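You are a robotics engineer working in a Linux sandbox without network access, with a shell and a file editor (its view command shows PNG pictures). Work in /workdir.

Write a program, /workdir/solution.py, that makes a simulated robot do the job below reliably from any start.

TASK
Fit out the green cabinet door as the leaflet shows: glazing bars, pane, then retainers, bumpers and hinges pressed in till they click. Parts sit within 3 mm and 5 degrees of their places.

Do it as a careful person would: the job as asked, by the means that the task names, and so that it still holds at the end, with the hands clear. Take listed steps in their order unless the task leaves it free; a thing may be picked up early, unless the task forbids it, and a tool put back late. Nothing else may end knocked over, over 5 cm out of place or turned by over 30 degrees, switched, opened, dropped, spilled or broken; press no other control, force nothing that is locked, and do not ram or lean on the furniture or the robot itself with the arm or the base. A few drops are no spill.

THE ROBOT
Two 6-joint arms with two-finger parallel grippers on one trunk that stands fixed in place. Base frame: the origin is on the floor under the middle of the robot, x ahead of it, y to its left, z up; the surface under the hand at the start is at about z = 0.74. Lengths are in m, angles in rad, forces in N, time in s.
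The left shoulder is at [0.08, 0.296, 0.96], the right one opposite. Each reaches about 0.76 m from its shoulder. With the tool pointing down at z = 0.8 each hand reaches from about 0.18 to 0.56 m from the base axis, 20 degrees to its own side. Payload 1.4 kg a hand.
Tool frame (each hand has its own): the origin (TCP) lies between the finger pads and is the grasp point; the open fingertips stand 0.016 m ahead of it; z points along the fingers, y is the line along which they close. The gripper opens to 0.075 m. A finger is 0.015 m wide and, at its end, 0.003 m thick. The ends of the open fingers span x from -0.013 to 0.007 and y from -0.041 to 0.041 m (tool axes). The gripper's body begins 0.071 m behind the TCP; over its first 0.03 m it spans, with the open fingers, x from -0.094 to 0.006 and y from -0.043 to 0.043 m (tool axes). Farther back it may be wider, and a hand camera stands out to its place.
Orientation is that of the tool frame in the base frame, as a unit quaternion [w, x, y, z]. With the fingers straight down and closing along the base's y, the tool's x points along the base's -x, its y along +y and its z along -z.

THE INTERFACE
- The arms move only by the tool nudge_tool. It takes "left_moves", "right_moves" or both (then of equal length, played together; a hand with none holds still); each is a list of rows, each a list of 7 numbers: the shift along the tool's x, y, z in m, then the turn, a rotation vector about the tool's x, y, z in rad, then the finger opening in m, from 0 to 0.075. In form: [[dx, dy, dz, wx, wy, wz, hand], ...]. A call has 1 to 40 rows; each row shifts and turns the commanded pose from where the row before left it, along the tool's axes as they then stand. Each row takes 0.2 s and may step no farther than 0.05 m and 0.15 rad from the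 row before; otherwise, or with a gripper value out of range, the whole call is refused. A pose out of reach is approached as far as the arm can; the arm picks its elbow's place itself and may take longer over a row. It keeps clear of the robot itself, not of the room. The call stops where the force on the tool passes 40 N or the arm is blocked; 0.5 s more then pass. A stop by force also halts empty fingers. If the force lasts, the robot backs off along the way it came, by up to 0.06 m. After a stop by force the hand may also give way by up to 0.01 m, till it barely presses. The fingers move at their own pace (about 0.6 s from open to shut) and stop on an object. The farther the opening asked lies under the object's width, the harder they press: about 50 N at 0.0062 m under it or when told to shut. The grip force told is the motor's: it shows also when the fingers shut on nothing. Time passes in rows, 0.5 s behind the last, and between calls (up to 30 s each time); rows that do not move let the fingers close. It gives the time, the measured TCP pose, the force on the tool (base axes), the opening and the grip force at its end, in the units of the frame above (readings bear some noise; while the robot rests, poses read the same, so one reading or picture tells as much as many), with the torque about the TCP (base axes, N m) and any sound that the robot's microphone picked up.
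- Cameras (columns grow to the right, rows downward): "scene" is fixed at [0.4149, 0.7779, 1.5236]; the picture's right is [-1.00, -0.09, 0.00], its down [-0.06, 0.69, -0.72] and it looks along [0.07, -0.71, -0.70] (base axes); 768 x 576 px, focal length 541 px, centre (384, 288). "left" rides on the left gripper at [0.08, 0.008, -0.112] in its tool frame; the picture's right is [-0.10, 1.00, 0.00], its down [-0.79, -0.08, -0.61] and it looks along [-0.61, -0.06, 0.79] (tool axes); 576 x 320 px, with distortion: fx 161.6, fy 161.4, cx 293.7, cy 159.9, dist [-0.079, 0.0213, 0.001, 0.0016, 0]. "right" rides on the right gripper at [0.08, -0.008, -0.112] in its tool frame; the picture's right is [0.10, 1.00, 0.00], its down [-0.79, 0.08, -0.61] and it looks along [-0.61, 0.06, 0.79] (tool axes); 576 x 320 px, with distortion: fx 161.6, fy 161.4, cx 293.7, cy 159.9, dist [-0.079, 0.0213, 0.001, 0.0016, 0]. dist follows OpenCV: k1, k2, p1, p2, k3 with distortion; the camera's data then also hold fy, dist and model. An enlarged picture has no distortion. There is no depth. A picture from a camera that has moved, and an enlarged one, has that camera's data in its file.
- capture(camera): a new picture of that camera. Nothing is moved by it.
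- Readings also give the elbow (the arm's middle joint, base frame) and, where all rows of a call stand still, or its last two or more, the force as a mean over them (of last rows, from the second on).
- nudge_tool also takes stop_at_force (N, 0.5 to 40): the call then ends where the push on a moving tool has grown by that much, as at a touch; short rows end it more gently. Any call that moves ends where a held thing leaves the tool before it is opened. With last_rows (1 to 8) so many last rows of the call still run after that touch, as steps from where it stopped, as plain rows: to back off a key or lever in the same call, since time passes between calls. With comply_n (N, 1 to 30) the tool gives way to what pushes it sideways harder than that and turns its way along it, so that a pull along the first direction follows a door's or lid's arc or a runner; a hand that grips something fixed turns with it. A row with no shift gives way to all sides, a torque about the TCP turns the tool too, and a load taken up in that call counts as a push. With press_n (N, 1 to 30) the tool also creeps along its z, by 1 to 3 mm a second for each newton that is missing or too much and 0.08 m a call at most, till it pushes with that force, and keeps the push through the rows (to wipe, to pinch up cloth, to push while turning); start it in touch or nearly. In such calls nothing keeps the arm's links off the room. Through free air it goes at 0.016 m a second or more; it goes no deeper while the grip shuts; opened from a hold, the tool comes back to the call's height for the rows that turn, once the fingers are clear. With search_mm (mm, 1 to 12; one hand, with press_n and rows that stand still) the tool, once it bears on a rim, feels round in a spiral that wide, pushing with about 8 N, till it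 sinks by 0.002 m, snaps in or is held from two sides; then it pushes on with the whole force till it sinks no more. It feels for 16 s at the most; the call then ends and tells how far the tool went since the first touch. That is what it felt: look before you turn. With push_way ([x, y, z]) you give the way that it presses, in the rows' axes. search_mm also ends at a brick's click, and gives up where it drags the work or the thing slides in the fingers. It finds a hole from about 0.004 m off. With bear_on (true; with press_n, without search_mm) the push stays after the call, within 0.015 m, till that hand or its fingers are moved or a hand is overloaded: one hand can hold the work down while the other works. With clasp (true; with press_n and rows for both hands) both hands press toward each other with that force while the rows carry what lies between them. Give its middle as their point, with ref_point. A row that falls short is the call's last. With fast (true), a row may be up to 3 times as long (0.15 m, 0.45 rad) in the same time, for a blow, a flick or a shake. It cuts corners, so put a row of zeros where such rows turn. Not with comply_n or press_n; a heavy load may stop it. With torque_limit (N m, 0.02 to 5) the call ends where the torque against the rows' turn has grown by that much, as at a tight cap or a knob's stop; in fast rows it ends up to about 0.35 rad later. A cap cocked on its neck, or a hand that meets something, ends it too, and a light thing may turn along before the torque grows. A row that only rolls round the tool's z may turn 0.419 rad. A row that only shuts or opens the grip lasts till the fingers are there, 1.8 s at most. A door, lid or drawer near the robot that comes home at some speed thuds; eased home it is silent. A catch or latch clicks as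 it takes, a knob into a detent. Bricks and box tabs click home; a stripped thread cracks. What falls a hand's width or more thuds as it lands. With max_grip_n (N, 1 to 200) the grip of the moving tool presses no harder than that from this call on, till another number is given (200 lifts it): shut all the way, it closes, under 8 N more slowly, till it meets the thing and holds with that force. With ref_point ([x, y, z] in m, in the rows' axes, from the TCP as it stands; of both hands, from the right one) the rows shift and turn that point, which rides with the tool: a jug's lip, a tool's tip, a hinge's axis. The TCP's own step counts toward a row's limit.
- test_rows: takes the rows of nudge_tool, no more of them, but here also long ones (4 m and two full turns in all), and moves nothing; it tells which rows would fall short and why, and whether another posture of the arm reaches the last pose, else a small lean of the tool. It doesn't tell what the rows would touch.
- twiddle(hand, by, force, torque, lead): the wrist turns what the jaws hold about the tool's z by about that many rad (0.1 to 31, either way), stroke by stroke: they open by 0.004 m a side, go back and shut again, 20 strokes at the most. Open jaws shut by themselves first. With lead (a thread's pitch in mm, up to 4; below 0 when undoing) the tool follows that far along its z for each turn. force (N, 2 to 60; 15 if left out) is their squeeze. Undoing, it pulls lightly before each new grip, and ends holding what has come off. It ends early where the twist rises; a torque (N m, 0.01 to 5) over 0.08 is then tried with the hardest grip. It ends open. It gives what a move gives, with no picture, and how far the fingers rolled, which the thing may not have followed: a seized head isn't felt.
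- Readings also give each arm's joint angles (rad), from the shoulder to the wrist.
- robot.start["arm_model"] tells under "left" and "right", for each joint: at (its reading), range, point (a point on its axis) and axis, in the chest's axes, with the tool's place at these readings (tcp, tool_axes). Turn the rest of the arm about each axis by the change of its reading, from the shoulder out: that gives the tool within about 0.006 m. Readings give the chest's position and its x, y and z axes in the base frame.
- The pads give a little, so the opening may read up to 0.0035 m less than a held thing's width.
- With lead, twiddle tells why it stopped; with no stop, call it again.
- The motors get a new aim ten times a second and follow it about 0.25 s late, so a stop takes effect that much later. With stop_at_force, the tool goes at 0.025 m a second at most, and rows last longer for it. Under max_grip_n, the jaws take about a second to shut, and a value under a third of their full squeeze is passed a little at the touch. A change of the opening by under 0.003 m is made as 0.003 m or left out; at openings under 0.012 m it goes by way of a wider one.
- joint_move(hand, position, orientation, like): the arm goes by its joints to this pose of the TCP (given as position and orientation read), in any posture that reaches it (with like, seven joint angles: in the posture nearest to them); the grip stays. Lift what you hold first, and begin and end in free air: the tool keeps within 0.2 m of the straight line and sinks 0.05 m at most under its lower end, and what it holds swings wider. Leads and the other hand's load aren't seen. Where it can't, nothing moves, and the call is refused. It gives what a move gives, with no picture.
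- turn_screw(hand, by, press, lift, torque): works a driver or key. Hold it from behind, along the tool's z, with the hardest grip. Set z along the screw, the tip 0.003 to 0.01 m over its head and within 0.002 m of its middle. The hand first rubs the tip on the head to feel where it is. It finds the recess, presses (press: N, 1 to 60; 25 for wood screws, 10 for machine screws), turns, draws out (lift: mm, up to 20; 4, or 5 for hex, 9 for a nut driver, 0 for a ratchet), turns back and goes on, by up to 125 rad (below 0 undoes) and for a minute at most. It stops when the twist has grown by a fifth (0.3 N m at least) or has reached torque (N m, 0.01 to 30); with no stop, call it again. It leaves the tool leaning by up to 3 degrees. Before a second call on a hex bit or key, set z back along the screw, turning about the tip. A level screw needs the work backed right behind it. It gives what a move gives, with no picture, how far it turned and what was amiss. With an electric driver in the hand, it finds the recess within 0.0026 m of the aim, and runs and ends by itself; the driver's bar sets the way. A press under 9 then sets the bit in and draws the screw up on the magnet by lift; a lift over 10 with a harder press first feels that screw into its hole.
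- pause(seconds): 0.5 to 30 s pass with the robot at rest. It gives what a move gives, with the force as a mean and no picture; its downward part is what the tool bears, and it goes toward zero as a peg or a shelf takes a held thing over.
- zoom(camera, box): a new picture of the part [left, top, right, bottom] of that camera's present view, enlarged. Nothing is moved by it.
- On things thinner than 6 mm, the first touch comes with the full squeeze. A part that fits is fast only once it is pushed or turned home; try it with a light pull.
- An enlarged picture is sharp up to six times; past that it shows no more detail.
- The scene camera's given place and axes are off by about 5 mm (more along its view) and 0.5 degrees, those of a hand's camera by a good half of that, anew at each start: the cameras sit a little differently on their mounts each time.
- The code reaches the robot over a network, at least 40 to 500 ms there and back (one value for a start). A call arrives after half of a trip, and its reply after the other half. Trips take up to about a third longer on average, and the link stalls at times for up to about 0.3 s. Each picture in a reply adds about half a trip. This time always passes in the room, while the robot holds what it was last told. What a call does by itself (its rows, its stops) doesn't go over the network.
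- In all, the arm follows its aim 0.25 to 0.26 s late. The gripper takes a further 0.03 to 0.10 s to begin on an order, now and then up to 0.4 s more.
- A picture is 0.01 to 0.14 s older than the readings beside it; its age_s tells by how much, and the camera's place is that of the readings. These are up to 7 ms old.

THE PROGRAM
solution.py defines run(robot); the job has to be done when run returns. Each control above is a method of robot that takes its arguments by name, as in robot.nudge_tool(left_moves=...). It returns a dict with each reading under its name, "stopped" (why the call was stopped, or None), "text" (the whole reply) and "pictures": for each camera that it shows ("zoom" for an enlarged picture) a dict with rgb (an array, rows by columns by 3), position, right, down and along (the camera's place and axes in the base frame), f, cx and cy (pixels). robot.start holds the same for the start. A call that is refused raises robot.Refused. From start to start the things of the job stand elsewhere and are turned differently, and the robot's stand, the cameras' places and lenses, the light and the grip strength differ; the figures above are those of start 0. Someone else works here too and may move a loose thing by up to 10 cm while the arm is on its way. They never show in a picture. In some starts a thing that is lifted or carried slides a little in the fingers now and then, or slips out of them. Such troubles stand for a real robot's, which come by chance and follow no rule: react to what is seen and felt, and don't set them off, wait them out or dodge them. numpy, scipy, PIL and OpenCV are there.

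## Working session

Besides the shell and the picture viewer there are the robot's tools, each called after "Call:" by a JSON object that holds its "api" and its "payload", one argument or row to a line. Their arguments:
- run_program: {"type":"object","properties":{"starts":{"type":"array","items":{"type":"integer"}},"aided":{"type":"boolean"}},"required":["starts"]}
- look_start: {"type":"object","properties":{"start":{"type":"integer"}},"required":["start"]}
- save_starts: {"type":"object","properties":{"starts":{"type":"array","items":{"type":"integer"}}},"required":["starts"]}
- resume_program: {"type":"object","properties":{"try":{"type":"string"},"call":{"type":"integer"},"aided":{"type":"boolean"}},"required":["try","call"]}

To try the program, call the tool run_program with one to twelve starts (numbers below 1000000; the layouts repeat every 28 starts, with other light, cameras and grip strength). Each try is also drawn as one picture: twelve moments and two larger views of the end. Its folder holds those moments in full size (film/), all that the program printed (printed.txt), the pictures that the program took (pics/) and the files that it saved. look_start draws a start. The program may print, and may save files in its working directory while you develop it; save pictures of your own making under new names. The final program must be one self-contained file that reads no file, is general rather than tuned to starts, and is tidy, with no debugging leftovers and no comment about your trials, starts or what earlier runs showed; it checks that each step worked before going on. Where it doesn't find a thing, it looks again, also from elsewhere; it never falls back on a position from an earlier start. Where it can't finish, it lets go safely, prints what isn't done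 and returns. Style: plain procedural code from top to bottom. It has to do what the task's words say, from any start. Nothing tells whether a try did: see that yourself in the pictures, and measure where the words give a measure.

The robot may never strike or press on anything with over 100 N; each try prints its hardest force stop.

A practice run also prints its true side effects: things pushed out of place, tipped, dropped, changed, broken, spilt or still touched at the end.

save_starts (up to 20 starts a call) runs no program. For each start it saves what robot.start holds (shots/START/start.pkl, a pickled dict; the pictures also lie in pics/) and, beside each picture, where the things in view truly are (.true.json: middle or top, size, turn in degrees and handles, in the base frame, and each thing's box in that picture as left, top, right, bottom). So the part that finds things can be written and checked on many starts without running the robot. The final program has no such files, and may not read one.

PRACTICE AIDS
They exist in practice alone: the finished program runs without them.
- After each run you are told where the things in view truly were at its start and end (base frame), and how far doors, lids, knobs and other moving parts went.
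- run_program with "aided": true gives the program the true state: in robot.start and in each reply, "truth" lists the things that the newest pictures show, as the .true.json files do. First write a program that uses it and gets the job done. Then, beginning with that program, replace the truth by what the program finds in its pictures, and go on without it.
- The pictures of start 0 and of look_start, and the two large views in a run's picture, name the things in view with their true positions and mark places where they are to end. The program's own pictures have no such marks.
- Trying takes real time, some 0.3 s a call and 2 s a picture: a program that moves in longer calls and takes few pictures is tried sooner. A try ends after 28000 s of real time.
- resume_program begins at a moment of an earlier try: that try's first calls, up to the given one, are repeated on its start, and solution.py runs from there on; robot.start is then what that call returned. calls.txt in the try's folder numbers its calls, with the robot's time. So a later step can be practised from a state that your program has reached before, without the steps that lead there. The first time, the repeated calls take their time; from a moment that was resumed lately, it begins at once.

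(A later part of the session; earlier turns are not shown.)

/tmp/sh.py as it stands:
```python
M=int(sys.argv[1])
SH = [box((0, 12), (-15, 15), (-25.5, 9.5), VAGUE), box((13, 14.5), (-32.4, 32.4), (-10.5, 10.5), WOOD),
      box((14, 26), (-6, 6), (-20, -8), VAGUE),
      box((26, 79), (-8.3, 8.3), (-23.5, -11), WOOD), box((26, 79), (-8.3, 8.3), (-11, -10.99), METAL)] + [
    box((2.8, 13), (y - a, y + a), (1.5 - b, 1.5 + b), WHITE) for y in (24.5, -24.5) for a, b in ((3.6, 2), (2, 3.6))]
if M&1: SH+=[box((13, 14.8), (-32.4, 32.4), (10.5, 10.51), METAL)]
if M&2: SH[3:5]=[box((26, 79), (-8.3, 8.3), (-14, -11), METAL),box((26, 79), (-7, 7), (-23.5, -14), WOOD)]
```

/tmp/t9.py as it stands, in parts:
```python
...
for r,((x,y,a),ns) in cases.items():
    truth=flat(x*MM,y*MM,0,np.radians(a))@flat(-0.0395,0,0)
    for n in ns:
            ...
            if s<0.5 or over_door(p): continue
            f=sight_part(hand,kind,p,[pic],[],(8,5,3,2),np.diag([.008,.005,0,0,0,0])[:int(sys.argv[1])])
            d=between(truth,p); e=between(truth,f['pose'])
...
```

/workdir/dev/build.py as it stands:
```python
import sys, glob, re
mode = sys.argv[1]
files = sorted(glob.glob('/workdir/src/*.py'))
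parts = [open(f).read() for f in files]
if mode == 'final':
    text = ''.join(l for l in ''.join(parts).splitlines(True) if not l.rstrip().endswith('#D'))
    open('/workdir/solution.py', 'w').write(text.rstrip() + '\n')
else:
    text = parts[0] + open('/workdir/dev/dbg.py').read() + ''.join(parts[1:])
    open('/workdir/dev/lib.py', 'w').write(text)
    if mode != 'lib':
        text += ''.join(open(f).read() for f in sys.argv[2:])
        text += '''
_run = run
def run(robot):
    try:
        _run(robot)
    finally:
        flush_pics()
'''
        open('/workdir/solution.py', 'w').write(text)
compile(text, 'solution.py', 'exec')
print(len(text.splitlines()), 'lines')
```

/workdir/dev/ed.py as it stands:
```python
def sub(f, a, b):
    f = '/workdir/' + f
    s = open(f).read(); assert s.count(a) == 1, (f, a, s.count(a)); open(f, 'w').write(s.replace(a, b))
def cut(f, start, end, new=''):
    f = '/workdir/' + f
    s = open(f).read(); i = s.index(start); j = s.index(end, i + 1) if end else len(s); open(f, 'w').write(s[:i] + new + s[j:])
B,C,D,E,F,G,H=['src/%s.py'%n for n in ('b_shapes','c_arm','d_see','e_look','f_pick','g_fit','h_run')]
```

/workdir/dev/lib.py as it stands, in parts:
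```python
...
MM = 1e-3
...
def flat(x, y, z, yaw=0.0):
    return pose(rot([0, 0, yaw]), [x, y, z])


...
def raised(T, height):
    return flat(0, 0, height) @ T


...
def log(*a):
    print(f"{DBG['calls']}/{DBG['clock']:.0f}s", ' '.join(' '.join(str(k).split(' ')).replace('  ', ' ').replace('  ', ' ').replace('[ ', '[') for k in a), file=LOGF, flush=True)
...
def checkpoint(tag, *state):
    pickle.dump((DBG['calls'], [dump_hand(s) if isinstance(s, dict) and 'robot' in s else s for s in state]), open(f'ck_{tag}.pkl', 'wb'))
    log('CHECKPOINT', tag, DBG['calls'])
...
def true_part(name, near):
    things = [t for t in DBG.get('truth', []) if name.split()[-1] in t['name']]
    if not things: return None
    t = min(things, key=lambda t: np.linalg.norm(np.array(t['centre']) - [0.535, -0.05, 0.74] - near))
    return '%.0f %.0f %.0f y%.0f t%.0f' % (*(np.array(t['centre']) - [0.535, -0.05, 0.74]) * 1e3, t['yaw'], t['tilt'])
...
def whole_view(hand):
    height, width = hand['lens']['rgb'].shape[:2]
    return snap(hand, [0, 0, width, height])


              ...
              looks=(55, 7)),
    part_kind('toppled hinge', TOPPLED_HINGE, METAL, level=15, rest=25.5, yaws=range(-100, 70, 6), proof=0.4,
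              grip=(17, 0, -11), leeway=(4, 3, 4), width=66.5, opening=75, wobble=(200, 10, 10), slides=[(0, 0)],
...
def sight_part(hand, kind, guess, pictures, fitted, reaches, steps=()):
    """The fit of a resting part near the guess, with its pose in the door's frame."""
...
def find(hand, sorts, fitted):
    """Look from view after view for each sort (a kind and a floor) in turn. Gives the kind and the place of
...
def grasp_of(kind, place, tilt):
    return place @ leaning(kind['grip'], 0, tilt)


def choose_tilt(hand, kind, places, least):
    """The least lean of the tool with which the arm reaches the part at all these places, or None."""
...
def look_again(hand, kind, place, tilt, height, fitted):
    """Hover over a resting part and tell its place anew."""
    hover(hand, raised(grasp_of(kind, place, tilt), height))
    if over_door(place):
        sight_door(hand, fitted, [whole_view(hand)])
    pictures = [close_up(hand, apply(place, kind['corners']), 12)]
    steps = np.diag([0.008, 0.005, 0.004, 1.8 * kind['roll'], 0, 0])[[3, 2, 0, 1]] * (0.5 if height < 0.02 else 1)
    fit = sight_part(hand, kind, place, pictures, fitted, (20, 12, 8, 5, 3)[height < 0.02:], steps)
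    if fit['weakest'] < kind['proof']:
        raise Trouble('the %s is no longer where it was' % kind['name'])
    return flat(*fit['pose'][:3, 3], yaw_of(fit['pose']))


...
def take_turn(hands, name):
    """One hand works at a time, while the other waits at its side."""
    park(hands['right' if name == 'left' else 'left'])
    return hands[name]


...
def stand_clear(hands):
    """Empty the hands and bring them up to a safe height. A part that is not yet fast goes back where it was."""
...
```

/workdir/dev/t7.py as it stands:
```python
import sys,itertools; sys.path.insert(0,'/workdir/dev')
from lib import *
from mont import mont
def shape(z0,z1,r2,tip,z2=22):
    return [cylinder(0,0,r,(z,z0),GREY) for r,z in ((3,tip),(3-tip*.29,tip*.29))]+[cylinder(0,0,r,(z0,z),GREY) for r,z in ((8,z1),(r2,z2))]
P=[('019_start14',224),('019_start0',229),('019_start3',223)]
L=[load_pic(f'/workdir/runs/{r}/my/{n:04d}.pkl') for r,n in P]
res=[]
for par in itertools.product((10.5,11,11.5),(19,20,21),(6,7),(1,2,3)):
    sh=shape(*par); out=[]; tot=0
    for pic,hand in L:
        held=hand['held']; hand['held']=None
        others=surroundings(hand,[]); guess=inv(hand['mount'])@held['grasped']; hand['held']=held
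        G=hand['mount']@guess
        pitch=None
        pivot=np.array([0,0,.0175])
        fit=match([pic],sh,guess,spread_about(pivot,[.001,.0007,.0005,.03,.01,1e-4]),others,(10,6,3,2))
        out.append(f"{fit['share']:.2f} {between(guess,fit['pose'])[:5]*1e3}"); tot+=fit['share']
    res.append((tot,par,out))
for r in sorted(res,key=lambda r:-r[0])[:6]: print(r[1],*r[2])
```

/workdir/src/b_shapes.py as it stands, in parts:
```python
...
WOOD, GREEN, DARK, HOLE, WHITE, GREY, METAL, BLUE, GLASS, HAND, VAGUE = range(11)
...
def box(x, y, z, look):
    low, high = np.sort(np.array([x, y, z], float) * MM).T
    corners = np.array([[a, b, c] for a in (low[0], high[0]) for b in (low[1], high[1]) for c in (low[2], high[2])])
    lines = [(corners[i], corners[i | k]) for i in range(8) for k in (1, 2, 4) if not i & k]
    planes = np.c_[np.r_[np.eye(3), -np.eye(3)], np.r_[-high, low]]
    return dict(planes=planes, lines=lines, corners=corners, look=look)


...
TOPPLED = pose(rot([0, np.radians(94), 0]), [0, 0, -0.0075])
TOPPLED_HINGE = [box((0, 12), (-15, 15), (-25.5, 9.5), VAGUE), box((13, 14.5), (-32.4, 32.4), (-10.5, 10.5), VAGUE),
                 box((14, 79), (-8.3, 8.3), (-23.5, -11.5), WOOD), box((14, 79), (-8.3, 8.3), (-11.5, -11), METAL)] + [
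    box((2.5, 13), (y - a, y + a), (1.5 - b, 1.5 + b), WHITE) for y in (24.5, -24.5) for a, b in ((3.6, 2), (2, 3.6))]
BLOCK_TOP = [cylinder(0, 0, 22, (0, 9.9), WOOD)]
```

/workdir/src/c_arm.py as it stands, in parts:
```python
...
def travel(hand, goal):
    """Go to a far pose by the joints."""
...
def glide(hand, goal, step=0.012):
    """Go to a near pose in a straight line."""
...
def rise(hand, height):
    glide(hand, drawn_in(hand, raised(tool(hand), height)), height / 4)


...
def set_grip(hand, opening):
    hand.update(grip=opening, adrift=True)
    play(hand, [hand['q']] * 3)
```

View /tmp/m.png

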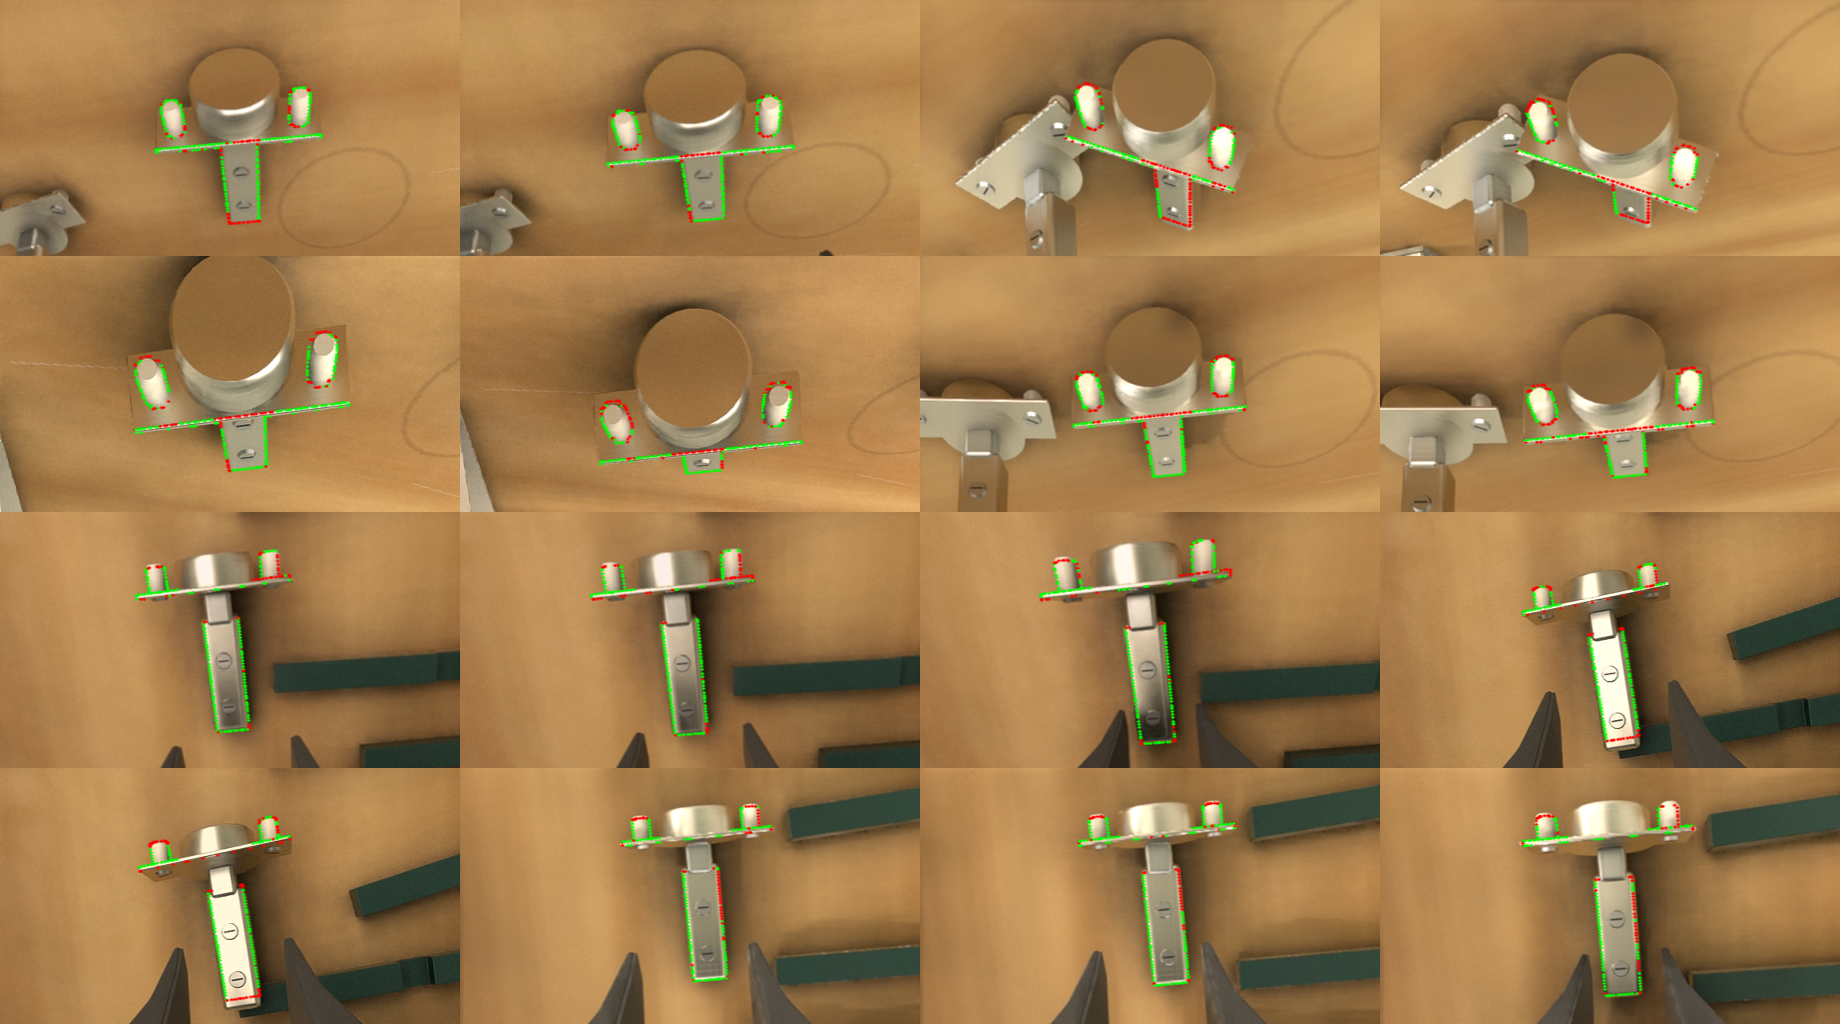

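```bash
cd /workdir/dev; PYTHONPATH=. python3 - <<'EOF'
from ed import *
cut(B,"TOPPLED_HINGE = ","BLOCK_TOP","""TOPPLED_HINGE = [box((0, 12), (-15, 15), (-25.5, 9.5), VAGUE), box((13, 14.5), (-32.4, 32.4), (-10.5, 10.5), WOOD),
                 box((14, 26), (-6, 6), (-14, -9), METAL), box((26, 79), (-8.3, 8.3), (-23.5, -11), WOOD),
                 box((26, 79), (-8.3, 8.3), (-11, -10.99), METAL)] + [
    box((2.8, 13), (y - a, y + a), (1.5 - b, 1.5 + b), WHITE) for y in (24.5, -24.5) for a, b in ((3.6, 2), (2, 3.6))]
""")
sub(F,"yaws=range(-100, 70, 6), proof=0.4,","yaws=range(-100, 70, 6), proof=0.3,")
EOF
cd ..; python3 dev/build.py lib; echo "M=0; SH=TOPPLED_HINGE" > /tmp/sh.py; python3 /tmp/t7.py 0 1 | cut -c5- & sed -i 's/truth=flat(x\*MM,y\*MM,0,/truth=flat(x*MM,y*MM,.0255,/; s/f=sight_part(hand,kind,p,/p=raised(p,kind["rest"]); f=sight_part(hand,kind,p,/' /tmp/t9.py; python3 /tmp/t9.py 0 > /tmp/o0; wait; grep " top" /tmp/o0 | sed 's/ 0\.[0-9/.-]*//g'
```

```text
1619 lines
start59 46 [ 0.   3.   1.8 -0.1 71.  41. ] [0.  0.  0.  0.1] [69.6 33.9]
start59 48 [ 0.4  3.3  1.4 -0.3 71.1 45.8] [0. 0. 0. 0.] [70.2 44.9]
start62 49 [ 0.6  0.9  1.6 21.9 49.7 24.9] [1.6 4.  1.7 4.5] [22.1 15.7]
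start62 51 [-5.6  2.   0.1 12.4 40.7 24.9] [ 5.8  4.4  1.4 13.5] [15.3 10.3]
start63 48 [ 1.3  2.2  0.3  0.4 69.5 40.8] [0.2 0.  0.  0.2] [68.1 38.2]
start63 50 [ 0.4  2.1  0.1  0.3 57.1 43.7] [0.2 0.  0.1 0.3] [55.6 41.1]
start64 48 [-0.1  2.6  1.8  0.6 69.7 43. ] [0.1 0.  0.  0.2] [67.2 36.9]
start64 50 [ 0.2  2.4  2.8  0.6 71.1 45. ] [0.1 0.  0.  0.2] [68.8 40.9]
start59 80 [-3.5 -4.9  3.4  2.6 72.7 41.8] [0.  0.  0.2 0. ] [70.6 40.1]
start59 82 [-3.2 -5.   2.2  2.4 75.2 50.6] [0.6 0.1 1.8 1.7] [73.5 44. ]
start59 86 [-2.4 -1.8  1.5 -1.8 62.1 49.8] [1.9 5.9 0.2 4.9] [12.1 11.3]
start63 83 [-5.9 -2.1  1.6  6.7 75.1 50.7] [0.1 0.  0.4 0.3] [73.4 47.3]
start63 85 [-3.9 -2.4  2.4  5.9 69.8 48.6] [4.3 0.1 0.4 0.6] [51.6 40.8]
start64 89 [-2.7 -1.3  4.2 -0.1 80.8 55.2] [0.2 0.1 0.7 0.4] [74.4 46.4]
start64 91 [-2.5 -1.4  5.5 -0.1 83.5 52.9] [0.2 0.1 0.4 0.8] [81.2 45.9]
start64 95 [-1.7 -1.   4.4 -0.7 63.9 49.6] [0.4 0.2 1.4 2.2] [53.8 41.5]
050_start59 40 top *0.77/0.88/0.54/68 (-3 5 -2 -> 1 -1 0)
050_start59 42 top *0.73/0.93/0.71/68 (-2 5 -2 -> 3 -0 0)
050_start59 44 top
050_start59 46 top *0.85/0.95/0.79/75 (1 6 -2 -> 3 0 0)
050_start62 43 top *0.73/0.47/0.29/22 (1 -24 -59 -> 1 -26 -60)
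050_start63 42 top *0.68/0.98/0.67/42 (-1 4 3 -> -1 3 3) *0.57/0.23/0.18/14 (-4 28 -21 -> -7 30 -21)
050_start63 44 top *0.77/0.80/0.58/55 (-5 5 3 -> -4 4 3)
051_start59 38 top *0.69/0.93/0.49/75 (-3 7 -3 -> 1 4 -1)
051_start59 40 top *0.80/0.92/0.58/98 (-0 6 -3 -> 1 4 0)
051_start62 41 top *0.61/0.46/0.34/23 (1 -11 -60 -> 1 -19 -60)
051_start62 43 top *0.72/0.60/0.56/43 (-1 -5 12 -> 0 1 5) *0.64/0.48/0.43/32 (-1 19 -12 -> 2 15 -8)
051_start63 40 top *0.70/0.96/0.70/45 (-4 4 -1 -> -2 2 1) *0.58/0.25/0.23/18 (-3 28 -25 -> -3 29 -24)
051_start63 42 top *0.75/0.94/0.76/67 (-4 -0 5 -> -2 3 1) *0.62/0.40/0.18/17 (-8 24 -19 -> -8 23 -19)
051_start64 40 top *0.64/0.20/0.18/15 (-4 -19 21 -> 1 -15 21) *0.62/0.91/0.71/58 (0 7 -3 -> -1 4 0)
051_start64 42 top *0.71/0.89/0.67/72 (-4 -1 3 -> -2 2 1) *0.58/0.19/0.18/15 (-3 -25 27 -> -3 -29 27)
```

```bash
cd /workdir; cat > dev/e30.py <<'EOF'

_fit_part = fit_part
def fit_part(hands, name, kind, target, fitted):
    hand = hands['left']
    if len(fitted) == 10 + int(abs(hand['robot'].start['left_position'][0]) * 1e4) % 2:
        stand_clear(hands); take_turn(hands, 'left'); hand['mishaps'] = 0
        place = find(hand, [(kind, 0)], fitted)[1]
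        set_grip(hand, 0.0)
        k = dict(kind, grip=np.array([-25, 0, 70]) * MM)
        tilt = choose_tilt(hand, k, [place, place @ flat(0.075, 0, -0.03)], 29)
        if tilt is not None:
            travel(hand, raised(grasp_of(k, place, tilt), 0.05))
            glide(hand, grasp_of(k, place, tilt))
            glide(hand, grasp_of(k, place @ flat(0.075, 0, -0.012), tilt))
            set_grip(hand, 0.03)
            rise(hand, 0.1)
            whole_view(hand)
            log('TEST', len(fitted), true_part('hinge', place[:3, 3]))
            checkpoint('toppled', *hands.values(), fitted)
    return _fit_part(hands, name, kind, target, fitted)
EOF
python3 dev/build.py dev dev/e30.py
```

```text
1646 lines
```

Call:
{"api": "run_program", "payload": {
  "starts": [56,57,58,59,60,61,62,63],
  "aided": true
}}

```text
start 56: the program crashed; ended at 99 s after 62 calls; force stops 0; side effects: none; picture: runs/054_start56/film.png
truly, at the start (base frame, m): long glazing bar middle [0.542, 0.179, 0.746], turned -3.0 degrees; short glazing bar middle [0.529, 0.218, 0.746], turned -91.0 degrees; short glazing bar middle [0.45, 0.289, 0.746], turned -86.0 degrees; clear pane middle [0.542, -0.392, 0.757], turned -24.0 degrees; glass retainer middle [0.396, 0.443, 0.758], turned -108.0 degrees; glass retainer middle [0.445, 0.426, 0.758], turned -108.0 degrees; glass retainer middle [0.495, 0.41, 0.758], turned -108.0 degrees; glass retainer middle [0.381, 0.397, 0.758], turned -108.0 degrees; stem bumper middle [0.43, 0.381, 0.757], turned -108.0 degrees; stem bumper middle [0.48, 0.364, 0.757], turned -108.0 degrees; cup hinge middle [0.655, 0.258, 0.78], turned -116.0 degrees; cup hinge middle [0.592, 0.398, 0.78], turned -95.0 degrees; fittings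 block middle [0.438, 0.404, 0.748], turned -108.0 degrees; green door frame middle [0.535, -0.05, 0.751], turned -90.0 degrees
truly, at the end (base frame, m): long glazing bar middle [0.542, 0.179, 0.746], turned -3.0 degrees; short glazing bar middle [0.529, 0.218, 0.746], turned -91.0 degrees; short glazing bar middle [0.45, 0.289, 0.746], turned -86.0 degrees; clear pane middle [0.542, -0.392, 0.757], turned -24.0 degrees; glass retainer middle [0.396, 0.443, 0.758], turned -108.0 degrees; glass retainer middle [0.445, 0.426, 0.758], turned -108.0 degrees; glass retainer middle [0.495, 0.41, 0.758], turned -108.0 degrees; glass retainer middle [0.381, 0.397, 0.758], turned -108.0 degrees; stem bumper middle [0.43, 0.381, 0.757], turned -108.0 degrees; stem bumper middle [0.48, 0.364, 0.757], turned -108.0 degrees; cup hinge middle [0.655, 0.258, 0.78], turned -116.0 degrees; cup hinge middle [0.592, 0.398, 0.78], turned -95.0 degrees; fittings block middle [0.438, 0.404, 0.748], turned -108.0 degrees; green door frame middle [0.535, -0.05, 0.751], turned -90.0 degrees
Traceback (most recent call last):
  File "solution.py", line 1644, in run
    _run(robot)
    ~~~~^^^^^^^
  File "solution.py", line 1608, in run
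    if not fit_part(hands, name, KINDS[part], target, fitted):
           ~~~~~~~~^^^^^^^^^^^^^^^^^^^^^^^^^^^^^^^^^^^^^^^^^^
  File "solution.py", line 1639, in fit_part
    return _fit_part(hands, name, kind, target, fitted)
  File "solution.py", line 1581, in fit_part
    put_in(take_turn(hands, name), kind, staged, target, fitted)
    ~~~~~~^^^^^^^^^^^^^^^^^^^^^^^^^^^^^^^^^^^^^^^^^^^^^^^^^^^^^^
  File "solution.py", line 1542, in put_in
    pick(hand, kind, place, target, fitted)
    ~~~~^^^^^^^^^^^^^^^^^^^^^^^^^^^^^^^^^^^
  File "solution.py", line 1205, in pick
    grasp = take_hold(hand, kind, place, target, fitted)
  File "solution.py", line 1181, in take_hold
    place = look_again(hand, kind, place, tilt, kind['looks'][0], fitted)
  File "solution.py", line 1165, in look_again
    fit = sight_part(hand, kind, place, pictures, fitted, (20, 12, 8, 5, 3)[height < 0.02:], steps)
                                                          ~~~~~~~~~~~~~~~~~^^^^^^^^^^^^^^^^
TypeError: slice indices must be integers or None or have an __index__ method

start 57: the program crashed; ended at 87 s after 59 calls; force stops 0; side effects: none; picture: runs/054_start57/film.png
truly, at the start (base frame, m): long glazing bar middle [0.5, 0.211, 0.746], turned 0.0 degrees; short glazing bar middle [0.496, 0.253, 0.746], turned -88.0 degrees; short glazing bar middle [0.49, 0.169, 0.746], turned -93.0 degrees; clear pane middle [0.656, -0.392, 0.757], turned -19.0 degrees; glass retainer middle [0.373, 0.402, 0.758], turned -86.0 degrees; glass retainer middle [0.425, 0.406, 0.758], turned -86.0 degrees; glass retainer middle [0.477, 0.409, 0.758], turned -86.0 degrees; glass retainer middle [0.376, 0.354, 0.758], turned -86.0 degrees; stem bumper middle [0.428, 0.358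, 0.757], turned -86.0 degrees; stem bumper middle [0.48, 0.362, 0.757], turned -86.0 degrees; cup hinge middle [0.713, 0.276, 0.78], turned -88.0 degrees; cup hinge middle [0.638, 0.318, 0.78], turned -63.0 degrees; fittings block middle [0.426, 0.382, 0.748], turned -86.0 degrees; green door frame middle [0.535, -0.05, 0.751], turned -90.0 degrees
truly, at the end (base frame, m): long glazing bar middle [0.5, 0.211, 0.746], turned 0.0 degrees; short glazing bar middle [0.496, 0.253, 0.746], turned -88.0 degrees; short glazing bar middle [0.49, 0.169, 0.746], turned -93.0 degrees; clear pane middle [0.656, -0.392, 0.757], turned -19.0 degrees; glass retainer middle [0.373, 0.402, 0.758], turned -86.0 degrees; glass retainer middle [0.425, 0.406, 0.758], turned -86.0 degrees; glass retainer middle [0.477, 0.409, 0.758], turned -86.0 degrees; glass retainer middle [0.376, 0.354, 0.758], turned -86.0 degrees; stem bumper middle [0.428, 0.358, 0.757], turned -86.0 degrees; stem bumper middle [0.48, 0.362, 0.757], turned -86.0 degrees; cup hinge middle [0.713, 0.276, 0.78], turned -88.0 degrees; cup hinge middle [0.638, 0.318, 0.78], turned -63.0 degrees; fittings block middle [0.426, 0.382, 0.748], turned -86.0 degrees; green door frame middle [0.535, -0.05, 0.751], turned -90.0 degrees; leaflet middle [0.81, -0.001, 0.873], turned -85.0 degrees
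Traceback (most recent call last):
  File "solution.py", line 1644, in run
    _run(robot)
    ~~~~^^^^^^^
  File "solution.py", line 1608, in run
    if not fit_part(hands, name, KINDS[part], target, fitted):
           ~~~~~~~~^^^^^^^^^^^^^^^^^^^^^^^^^^^^^^^^^^^^^^^^^^
  File "solution.py", line 1639, in fit_part
    return _fit_part(hands, name, kind, target, fitted)
  File "solution.py", line 1581, in fit_part
    put_in(take_turn(hands, name), kind, staged, target, fitted)
    ~~~~~~^^^^^^^^^^^^^^^^^^^^^^^^^^^^^^^^^^^^^^^^^^^^^^^^^^^^^^
  File "solution.py", line 1542, in put_in
    pick(hand, kind, place, target, fitted)
    ~~~~^^^^^^^^^^^^^^^^^^^^^^^^^^^^^^^^^^^
  File "solution.py", line 1205, in pick
    grasp = take_hold(hand, kind, place, target, fitted)
  File "solution.py", line 1181, in take_hold
    place = look_again(hand, kind, place, tilt, kind['looks'][0], fitted)
  File "solution.py", line 1165, in look_again
    fit = sight_part(hand, kind, place, pictures, fitted, (20, 12, 8, 5, 3)[height < 0.02:], steps)
                                                          ~~~~~~~~~~~~~~~~~^^^^^^^^^^^^^^^^
TypeError: slice indices must be integers or None or have an __index__ method

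start 58: the program crashed; ended at 94 s after 62 calls; force stops 0; side effects: none; picture: runs/054_start58/film.png
truly, at the start (base frame, m): long glazing bar middle [0.406, 0.196, 0.746], turned -6.0 degrees; short glazing bar middle [0.445, 0.242, 0.746], turned -88.0 degrees; short glazing bar middle [0.538, 0.295, 0.746], turned -87.0 degrees; clear pane middle [0.503, -0.374, 0.757], turned 19.0 degrees; glass retainer middle [0.393, 0.441, 0.758], turned -103.0 degrees; glass retainer middle [0.444, 0.429, 0.758], turned -103.0 degrees; glass retainer middle [0.494, 0.417, 0.758], turned -103.0 degrees; glass retainer middle [0.382, 0.394, 0.758], turned -103.0 degrees; stem bumper middle [0.433, 0.382, 0.757], turned -103.0 degrees; stem bumper middle [0.483, 0.371, 0.757], turned -103.0 degrees; cup hinge middle [0.685, 0.273, 0.78], turned -95.0 degrees; cup hinge middle [0.624, 0.384, 0.78], turned -122.0 degrees; fittings block middle [0.438, 0.406, 0.748], turned -103.0 degrees; green door frame middle [0.535, -0.05, 0.751], turned -90.0 degrees
truly, at the end (base frame, m): long glazing bar middle [0.406, 0.196, 0.746], turned -6.0 degrees; short glazing bar middle [0.445, 0.242, 0.746], turned -88.0 degrees; short glazing bar middle [0.538, 0.295, 0.746], turned -87.0 degrees; clear pane middle [0.503, -0.374, 0.757], turned 19.0 degrees; glass retainer middle [0.393, 0.441, 0.758], turned -103.0 degrees; glass retainer middle [0.382, 0.394, 0.758], turned -103.0 degrees; stem bumper middle [0.433, 0.382, 0.757], turned -103.0 degrees; stem bumper middle [0.483, 0.371, 0.757], turned -103.0 degrees; cup hinge middle [0.685, 0.273, 0.78], turned -95.0 degrees; cup hinge middle [0.624, 0.384, 0.78], turned -122.0 degrees; fittings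 block middle [0.438, 0.406, 0.748], turned -103.0 degrees; green door frame middle [0.535, -0.05, 0.751], turned -90.0 degrees
Traceback (most recent call last):
  File "solution.py", line 1644, in run
    _run(robot)
    ~~~~^^^^^^^
  File "solution.py", line 1608, in run
    if not fit_part(hands, name, KINDS[part], target, fitted):
           ~~~~~~~~^^^^^^^^^^^^^^^^^^^^^^^^^^^^^^^^^^^^^^^^^^
  File "solution.py", line 1639, in fit_part
    return _fit_part(hands, name, kind, target, fitted)
  File "solution.py", line 1581, in fit_part
    put_in(take_turn(hands, name), kind, staged, target, fitted)
    ~~~~~~^^^^^^^^^^^^^^^^^^^^^^^^^^^^^^^^^^^^^^^^^^^^^^^^^^^^^^
  File "solution.py", line 1542, in put_in
    pick(hand, kind, place, target, fitted)
    ~~~~^^^^^^^^^^^^^^^^^^^^^^^^^^^^^^^^^^^
  File "solution.py", line 1205, in pick
    grasp = take_hold(hand, kind, place, target, fitted)
  File "solution.py", line 1181, in take_hold
    place = look_again(hand, kind, place, tilt, kind['looks'][0], fitted)
  File "solution.py", line 1165, in look_again
    fit = sight_part(hand, kind, place, pictures, fitted, (20, 12, 8, 5, 3)[height < 0.02:], steps)
                                                          ~~~~~~~~~~~~~~~~~^^^^^^^^^^^^^^^^
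TypeError: slice indices must be integers or None or have an __index__ method

start 59: the program crashed; ended at 86 s after 59 calls; force stops 0; side effects: none; picture: runs/054_start59/film.png
truly, at the start (base frame, m): long glazing bar middle [0.521, 0.196, 0.746], turned -2.0 degrees; short glazing bar middle [0.516, 0.153, 0.746], turned -90.0 degrees; short glazing bar middle [0.457, 0.291, 0.746], turned -85.0 degrees; clear pane middle [0.436, -0.38, 0.757], turned -5.0 degrees; glass retainer middle [0.39, 0.4, 0.758], turned -92.0 degrees; glass retainer middle [0.442, 0.398, 0.758], turned -92.0 degrees; glass retainer middle [0.494, 0.396, 0.758], turned -92.0 degrees; glass retainer middle [0.388, 0.352, 0.758], turned -92.0 degrees; stem bumper middle [0.44, 0.35, 0.757], turned -92.0 degrees; stem bumper middle [0.492, 0.348, 0.757], turned -92.0 degrees; cup hinge middle [0.711, 0.227, 0.78], turned -79.0 degrees; cup hinge middle [0.61, 0.361, 0.78], turned -91.0 degrees; fittings block middle [0.441, 0.374, 0.748], turned -92.0 degrees; green door frame middle [0.535, -0.05, 0.751], turned -90.0 degrees
truly, at the end (base frame, m): long glazing bar middle [0.521, 0.196, 0.746], turned -2.0 degrees; short glazing bar middle [0.516, 0.153, 0.746], turned -90.0 degrees; short glazing bar middle [0.457, 0.291, 0.746], turned -85.0 degrees; clear pane middle [0.436, -0.38, 0.757], turned -5.0 degrees; glass retainer middle [0.39, 0.4, 0.758], turned -92.0 degrees; glass retainer middle [0.442, 0.398, 0.758], turned -92.0 degrees; glass retainer middle [0.494, 0.396, 0.758], turned -92.0 degrees; glass retainer middle [0.388, 0.352, 0.758], turned -92.0 degrees; stem bumper middle [0.44, 0.35, 0.757], turned -92.0 degrees; stem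 bumper middle [0.492, 0.348, 0.757], turned -92.0 degrees; cup hinge middle [0.711, 0.227, 0.78], turned -79.0 degrees; cup hinge middle [0.61, 0.361, 0.78], turned -91.0 degrees; fittings block middle [0.441, 0.374, 0.748], turned -92.0 degrees; green door frame middle [0.535, -0.05, 0.751], turned -90.0 degrees
Traceback (most recent call last):
  File "solution.py", line 1644, in run
    _run(robot)
    ~~~~^^^^^^^
  File "solution.py", line 1608, in run
    if not fit_part(hands, name, KINDS[part], target, fitted):
           ~~~~~~~~^^^^^^^^^^^^^^^^^^^^^^^^^^^^^^^^^^^^^^^^^^
  File "solution.py", line 1639, in fit_part
    return _fit_part(hands, name, kind, target, fitted)
  File "solution.py", line 1581, in fit_part
    put_in(take_turn(hands, name), kind, staged, target, fitted)
    ~~~~~~^^^^^^^^^^^^^^^^^^^^^^^^^^^^^^^^^^^^^^^^^^^^^^^^^^^^^^
  File "solution.py", line 1542, in put_in
    pick(hand, kind, place, target, fitted)
    ~~~~^^^^^^^^^^^^^^^^^^^^^^^^^^^^^^^^^^^
  File "solution.py", line 1205, in pick
    grasp = take_hold(hand, kind, place, target, fitted)
  File "solution.py", line 1181, in take_hold
    place = look_again(hand, kind, place, tilt, kind['looks'][0], fitted)
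  File "solution.py", line 1165, in look_again
    fit = sight_part(hand, kind, place, pictures, fitted, (20, 12, 8, 5, 3)[height < 0.02:], steps)
                                                          ~~~~~~~~~~~~~~~~~^^^^^^^^^^^^^^^^
TypeError: slice indices must be integers or None or have an __index__ method

start 60: the program crashed; ended at 91 s after 59 calls; force stops 0; side effects: none; picture: runs/054_start60/film.png
truly, at the start (base frame, m): long glazing bar middle [0.538, 0.188, 0.746], turned 1.0 degrees; short glazing bar middle [0.502, 0.253, 0.746], turned -86.0 degrees; short glazing bar middle [0.483, 0.318, 0.746], turned -92.0 degrees; clear pane middle [0.459, -0.384, 0.757], turned 7.0 degrees; glass retainer middle [0.38, 0.435, 0.758], turned -99.0 degrees; glass retainer middle [0.432, 0.427, 0.758], turned -99.0 degrees; glass retainer middle [0.483, 0.419, 0.758], turned -99.0 degrees; glass retainer middle [0.373, 0.388, 0.758], turned -99.0 degrees; stem bumper middle [0.424, 0.38, 0.757], turned -99.0 degrees; stem bumper middle [0.475, 0.371, 0.757], turned -99.0 degrees; cup hinge middle [0.626, 0.266, 0.78], turned -77.0 degrees; cup hinge middle [0.672, 0.382, 0.78], turned -102.0 degrees; fittings block middle [0.428, 0.403, 0.748], turned -99.0 degrees; green door frame middle [0.535, -0.05, 0.751], turned -90.0 degrees
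truly, at the end (base frame, m): long glazing bar middle [0.538, 0.188, 0.746], turned 1.0 degrees; short glazing bar middle [0.502, 0.253, 0.746], turned -86.0 degrees; short glazing bar middle [0.483, 0.318, 0.746], turned -92.0 degrees; clear pane middle [0.459, -0.384, 0.757], turned 7.0 degrees; glass retainer middle [0.38, 0.435, 0.758], turned -99.0 degrees; glass retainer middle [0.432, 0.427, 0.758], turned -99.0 degrees; glass retainer middle [0.483, 0.419, 0.758], turned -99.0 degrees; glass retainer middle [0.373, 0.388, 0.758], turned -99.0 degrees; stem bumper middle [0.424, 0.38, 0.757], turned -99.0 degrees; stem bumper middle [0.475, 0.371, 0.757], turned -99.0 degrees; cup hinge middle [0.626, 0.266, 0.78], turned -77.0 degrees; cup hinge middle [0.672, 0.382, 0.78], turned -102.0 degrees; fittings block middle [0.428, 0.403, 0.748], turned -99.0 degrees; green door frame middle [0.535, -0.05, 0.751], turned -90.0 degrees
Traceback (most recent call last):
  File "solution.py", line 1644, in run
    _run(robot)
    ~~~~^^^^^^^
  File "solution.py", line 1608, in run
    if not fit_part(hands, name, KINDS[part], target, fitted):
           ~~~~~~~~^^^^^^^^^^^^^^^^^^^^^^^^^^^^^^^^^^^^^^^^^^
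  File "solution.py", line 1639, in fit_part
    return _fit_part(hands, name, kind, target, fitted)
  File "solution.py", line 1581, in fit_part
    put_in(take_turn(hands, name), kind, staged, target, fitted)
    ~~~~~~^^^^^^^^^^^^^^^^^^^^^^^^^^^^^^^^^^^^^^^^^^^^^^^^^^^^^^
  File "solution.py", line 1542, in put_in
    pick(hand, kind, place, target, fitted)
    ~~~~^^^^^^^^^^^^^^^^^^^^^^^^^^^^^^^^^^^
  File "solution.py", line 1205, in pick
    grasp = take_hold(hand, kind, place, target, fitted)
  File "solution.py", line 1181, in take_hold
    place = look_again(hand, kind, place, tilt, kind['looks'][0], fitted)
  File "solution.py", line 1165, in look_again
    fit = sight_part(hand, kind, place, pictures, fitted, (20, 12, 8, 5, 3)[height < 0.02:], steps)
                                                          ~~~~~~~~~~~~~~~~~^^^^^^^^^^^^^^^^
TypeError: slice indices must be integers or None or have an __index__ method

start 61: the program crashed; ended at 92 s after 59 calls; force stops 0; side effects: none; picture: runs/054_start61/film.png
truly, at the start (base frame, m): long glazing bar middle [0.462, 0.194, 0.746], turned -3.0 degrees; short glazing bar middle [0.443, 0.243, 0.746], turned -97.0 degrees; short glazing bar middle [0.49, 0.284, 0.746], turned -91.0 degrees; clear pane middle [0.577, -0.406, 0.757], turned -28.0 degrees; glass retainer middle [0.423, 0.384, 0.758], turned -65.0 degrees; glass retainer middle [0.47, 0.406, 0.758], turned -65.0 degrees; glass retainer middle [0.517, 0.428, 0.758], turned -65.0 degrees; glass retainer middle [0.443, 0.341, 0.758], turned -65.0 degrees; stem bumper middle [0.49, 0.363, 0.757], turned -65.0 degrees; stem bumper middle [0.537, 0.385, 0.757], turned -65.0 degrees; cup hinge middle [0.614,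 0.26, 0.78], turned -97.0 degrees; cup hinge middle [0.608, 0.401, 0.78], turned -83.0 degrees; green door frame middle [0.535, -0.05, 0.751], turned -90.0 degrees; fittings block middle [0.48, 0.384, 0.748], turned -65.0 degrees
truly, at the end (base frame, m): long glazing bar middle [0.462, 0.194, 0.746], turned -3.0 degrees; short glazing bar middle [0.443, 0.243, 0.746], turned -97.0 degrees; short glazing bar middle [0.49, 0.284, 0.746], turned -91.0 degrees; clear pane middle [0.577, -0.406, 0.757], turned -28.0 degrees; glass retainer middle [0.423, 0.384, 0.758], turned -65.0 degrees; glass retainer middle [0.47, 0.406, 0.758], turned -65.0 degrees; glass retainer middle [0.517, 0.428, 0.758], turned -65.0 degrees; glass retainer middle [0.443, 0.341, 0.758], turned -65.0 degrees; stem bumper middle [0.49, 0.363, 0.757], turned -65.0 degrees; stem bumper middle [0.537, 0.385, 0.757], turned -65.0 degrees; cup hinge middle [0.614, 0.26, 0.78], turned -97.0 degrees; cup hinge middle [0.608, 0.401, 0.78], turned -83.0 degrees; fittings block middle [0.48, 0.384, 0.748], turned -65.0 degrees; green door frame middle [0.535, -0.05, 0.751], turned -90.0 degrees
Traceback (most recent call last):
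  File "solution.py", line 1644, in run
    _run(robot)
    ~~~~^^^^^^^
  File "solution.py", line 1608, in run
    if not fit_part(hands, name, KINDS[part], target, fitted):
           ~~~~~~~~^^^^^^^^^^^^^^^^^^^^^^^^^^^^^^^^^^^^^^^^^^
  File "solution.py", line 1639, in fit_part
    return _fit_part(hands, name, kind, target, fitted)
  File "solution.py", line 1581, in fit_part
    put_in(take_turn(hands, name), kind, staged, target, fitted)
    ~~~~~~^^^^^^^^^^^^^^^^^^^^^^^^^^^^^^^^^^^^^^^^^^^^^^^^^^^^^^
  File "solution.py", line 1542, in put_in
    pick(hand, kind, place, target, fitted)
    ~~~~^^^^^^^^^^^^^^^^^^^^^^^^^^^^^^^^^^^
  File "solution.py", line 1205, in pick
    grasp = take_hold(hand, kind, place, target, fitted)
  File "solution.py", line 1181, in take_hold
    place = look_again(hand, kind, place, tilt, kind['looks'][0], fitted)
  File "solution.py", line 1165, in look_again
    fit = sight_part(hand, kind, place, pictures, fitted, (20, 12, 8, 5, 3)[height < 0.02:], steps)
                                                          ~~~~~~~~~~~~~~~~~^^^^^^^^^^^^^^^^
TypeError: slice indices must be integers or None or have an __index__ method

start 62: the program crashed; ended at 91 s after 60 calls; force stops 0; side effects: none; picture: runs/054_start62/film.png
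truly, at the start (base frame, m): long glazing bar middle [0.491, 0.185, 0.746], turned 0.0 degrees; short glazing bar middle [0.485, 0.25, 0.746], turned -94.0 degrees; short glazing bar middle [0.501, 0.3, 0.746], turned -86.0 degrees; clear pane middle [0.536, -0.375, 0.757], turned -15.0 degrees; glass retainer middle [0.401, 0.411, 0.758], turned -80.0 degrees; glass retainer middle [0.452, 0.42, 0.758], turned -80.0 degrees; glass retainer middle [0.503, 0.429, 0.758], turned -80.0 degrees; glass retainer middle [0.41, 0.363, 0.758], turned -80.0 degrees; stem bumper middle [0.461, 0.373, 0.757], turned -80.0 degrees; stem bumper middle [0.512, 0.382, 0.757], turned -80.0 degrees; cup hinge middle [0.7, 0.268, 0.78], turned -76.0 degrees; cup hinge middle [0.657, 0.357, 0.78], turned -106.0 degrees; green door frame middle [0.535, -0.05, 0.751], turned -90.0 degrees; fittings block middle [0.457, 0.396, 0.748], turned -80.0 degrees
truly, at the end (base frame, m): long glazing bar middle [0.491, 0.185, 0.746], turned 0.0 degrees; short glazing bar middle [0.485, 0.25, 0.746], turned -94.0 degrees; short glazing bar middle [0.501, 0.3, 0.746], turned -86.0 degrees; clear pane middle [0.536, -0.375, 0.757], turned -15.0 degrees; glass retainer middle [0.401, 0.411, 0.758], turned -80.0 degrees; glass retainer middle [0.452, 0.42, 0.758], turned -80.0 degrees; glass retainer middle [0.503, 0.429, 0.758], turned -80.0 degrees; glass retainer middle [0.41, 0.363, 0.758], turned -80.0 degrees; stem bumper middle [0.461, 0.373, 0.757], turned -80.0 degrees; stem bumper middle [0.512, 0.382, 0.757], turned -80.0 degrees; cup hinge middle [0.7, 0.268, 0.78], turned -76.0 degrees; cup hinge middle [0.657, 0.357, 0.78], turned -106.0 degrees; fittings block middle [0.457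, 0.396, 0.748], turned -80.0 degrees; green door frame middle [0.535, -0.05, 0.751], turned -90.0 degrees
Traceback (most recent call last):
  File "solution.py", line 1644, in run
    _run(robot)
    ~~~~^^^^^^^
  File "solution.py", line 1608, in run
    if not fit_part(hands, name, KINDS[part], target, fitted):
           ~~~~~~~~^^^^^^^^^^^^^^^^^^^^^^^^^^^^^^^^^^^^^^^^^^
  File "solution.py", line 1639, in fit_part
    return _fit_part(hands, name, kind, target, fitted)
  File "solution.py", line 1581, in fit_part
    put_in(take_turn(hands, name), kind, staged, target, fitted)
    ~~~~~~^^^^^^^^^^^^^^^^^^^^^^^^^^^^^^^^^^^^^^^^^^^^^^^^^^^^^^
  File "solution.py", line 1542, in put_in
    pick(hand, kind, place, target, fitted)
    ~~~~^^^^^^^^^^^^^^^^^^^^^^^^^^^^^^^^^^^
  File "solution.py", line 1205, in pick
    grasp = take_hold(hand, kind, place, target, fitted)
  File "solution.py", line 1181, in take_hold
    place = look_again(hand, kind, place, tilt, kind['looks'][0], fitted)
  File "solution.py", line 1165, in look_again
    fit = sight_part(hand, kind, place, pictures, fitted, (20, 12, 8, 5, 3)[height < 0.02:], steps)
                                                          ~~~~~~~~~~~~~~~~~^^^^^^^^^^^^^^^^
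TypeError: slice indices must be integers or None or have an __index__ method

start 63: the program crashed; ended at 92 s after 59 calls; force stops 0; side effects: none; picture: runs/054_start63/film.png
truly, at the start (base frame, m): long glazing bar middle [0.498, 0.176, 0.746], turned 2.0 degrees; short glazing bar middle [0.507, 0.228, 0.746], turned -77.0 degrees; short glazing bar middle [0.47, 0.292, 0.746], turned -87.0 degrees; clear pane middle [0.653, -0.369, 0.757], turned 16.0 degrees; glass retainer middle [0.351, 0.417, 0.758], turned -101.0 degrees; glass retainer middle [0.402, 0.407, 0.758], turned -101.0 degrees; glass retainer middle [0.453, 0.397, 0.758], turned -101.0 degrees; glass retainer middle [0.342, 0.37, 0.758], turned -101.0 degrees; stem bumper middle [0.393, 0.36, 0.757], turned -101.0 degrees; stem bumper middle [0.444, 0.35, 0.757], turned -101.0 degrees; cup hinge middle [0.684, 0.263, 0.78], turned -68.0 degrees; cup hinge middle [0.681, 0.395, 0.78], turned -78.0 degrees; fittings block middle [0.397, 0.383, 0.748], turned -101.0 degrees; green door frame middle [0.535, -0.05, 0.751], turned -90.0 degrees
truly, at the end (base frame, m): long glazing bar middle [0.498, 0.176, 0.746], turned 2.0 degrees; short glazing bar middle [0.507, 0.228, 0.746], turned -77.0 degrees; short glazing bar middle [0.47, 0.292, 0.746], turned -87.0 degrees; clear pane middle [0.653, -0.369, 0.757], turned 16.0 degrees; glass retainer middle [0.351, 0.417, 0.758], turned -101.0 degrees; glass retainer middle [0.402, 0.407, 0.758], turned -101.0 degrees; glass retainer middle [0.453, 0.397, 0.758], turned -101.0 degrees; glass retainer middle [0.342, 0.37, 0.758], turned -101.0 degrees; stem bumper middle [0.393, 0.36, 0.757], turned -101.0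 degrees; stem bumper middle [0.444, 0.35, 0.757], turned -101.0 degrees; cup hinge middle [0.684, 0.263, 0.78], turned -68.0 degrees; cup hinge middle [0.681, 0.395, 0.78], turned -78.0 degrees; fittings block middle [0.397, 0.383, 0.748], turned -101.0 degrees; green door frame middle [0.535, -0.05, 0.751], turned -90.0 degrees
Traceback (most recent call last):
  File "solution.py", line 1644, in run
    _run(robot)
    ~~~~^^^^^^^
  File "solution.py", line 1608, in run
    if not fit_part(hands, name, KINDS[part], target, fitted):
           ~~~~~~~~^^^^^^^^^^^^^^^^^^^^^^^^^^^^^^^^^^^^^^^^^^
  File "solution.py", line 1639, in fit_part
    return _fit_part(hands, name, kind, target, fitted)
  File "solution.py", line 1581, in fit_part
    put_in(take_turn(hands, name), kind, staged, target, fitted)
    ~~~~~~^^^^^^^^^^^^^^^^^^^^^^^^^^^^^^^^^^^^^^^^^^^^^^^^^^^^^^
  File "solution.py", line 1542, in put_in
    pick(hand, kind, place, target, fitted)
    ~~~~^^^^^^^^^^^^^^^^^^^^^^^^^^^^^^^^^^^
  File "solution.py", line 1205, in pick
    grasp = take_hold(hand, kind, place, target, fitted)
  File "solution.py", line 1181, in take_hold
    place = look_again(hand, kind, place, tilt, kind['looks'][0], fitted)
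  File "solution.py", line 1165, in look_again
    fit = sight_part(hand, kind, place, pictures, fitted, (20, 12, 8, 5, 3)[height < 0.02:], steps)
                                                          ~~~~~~~~~~~~~~~~~^^^^^^^^^^^^^^^^
TypeError: slice indices must be integers or None or have an __index__ method
```

```bash
cd /workdir/dev; PYTHONPATH=. python3 - <<'EOF'
from ed import *
cut(F,"    steps = np.diag([0.008, 0.005, 0.004, 1.8","    if fit['weakest'] < kind['proof']:\n        raise","""    steps = np.diag([0.008, 0.005, 0.004, 1.8 * kind['roll'], 0, 0])[[3, 2, 0, 1]]
    steps, reaches = (steps / 2, (12, 8, 5, 3)) if height < 0.02 else (steps, (20, 12, 8, 5, 3))
    fit = sight_part(hand, kind, place, pictures, fitted, reaches, steps)
""")
sub('dev/build.py',"""        _run(robot)
    finally:""","""        _run(robot)
    except Exception:
        log('CRASH', __import__('traceback').format_exc()[-600:])
    finally:""")
EOF
cd ..; python3 dev/build.py dev dev/e30.py
```

```text
1649 lines
```

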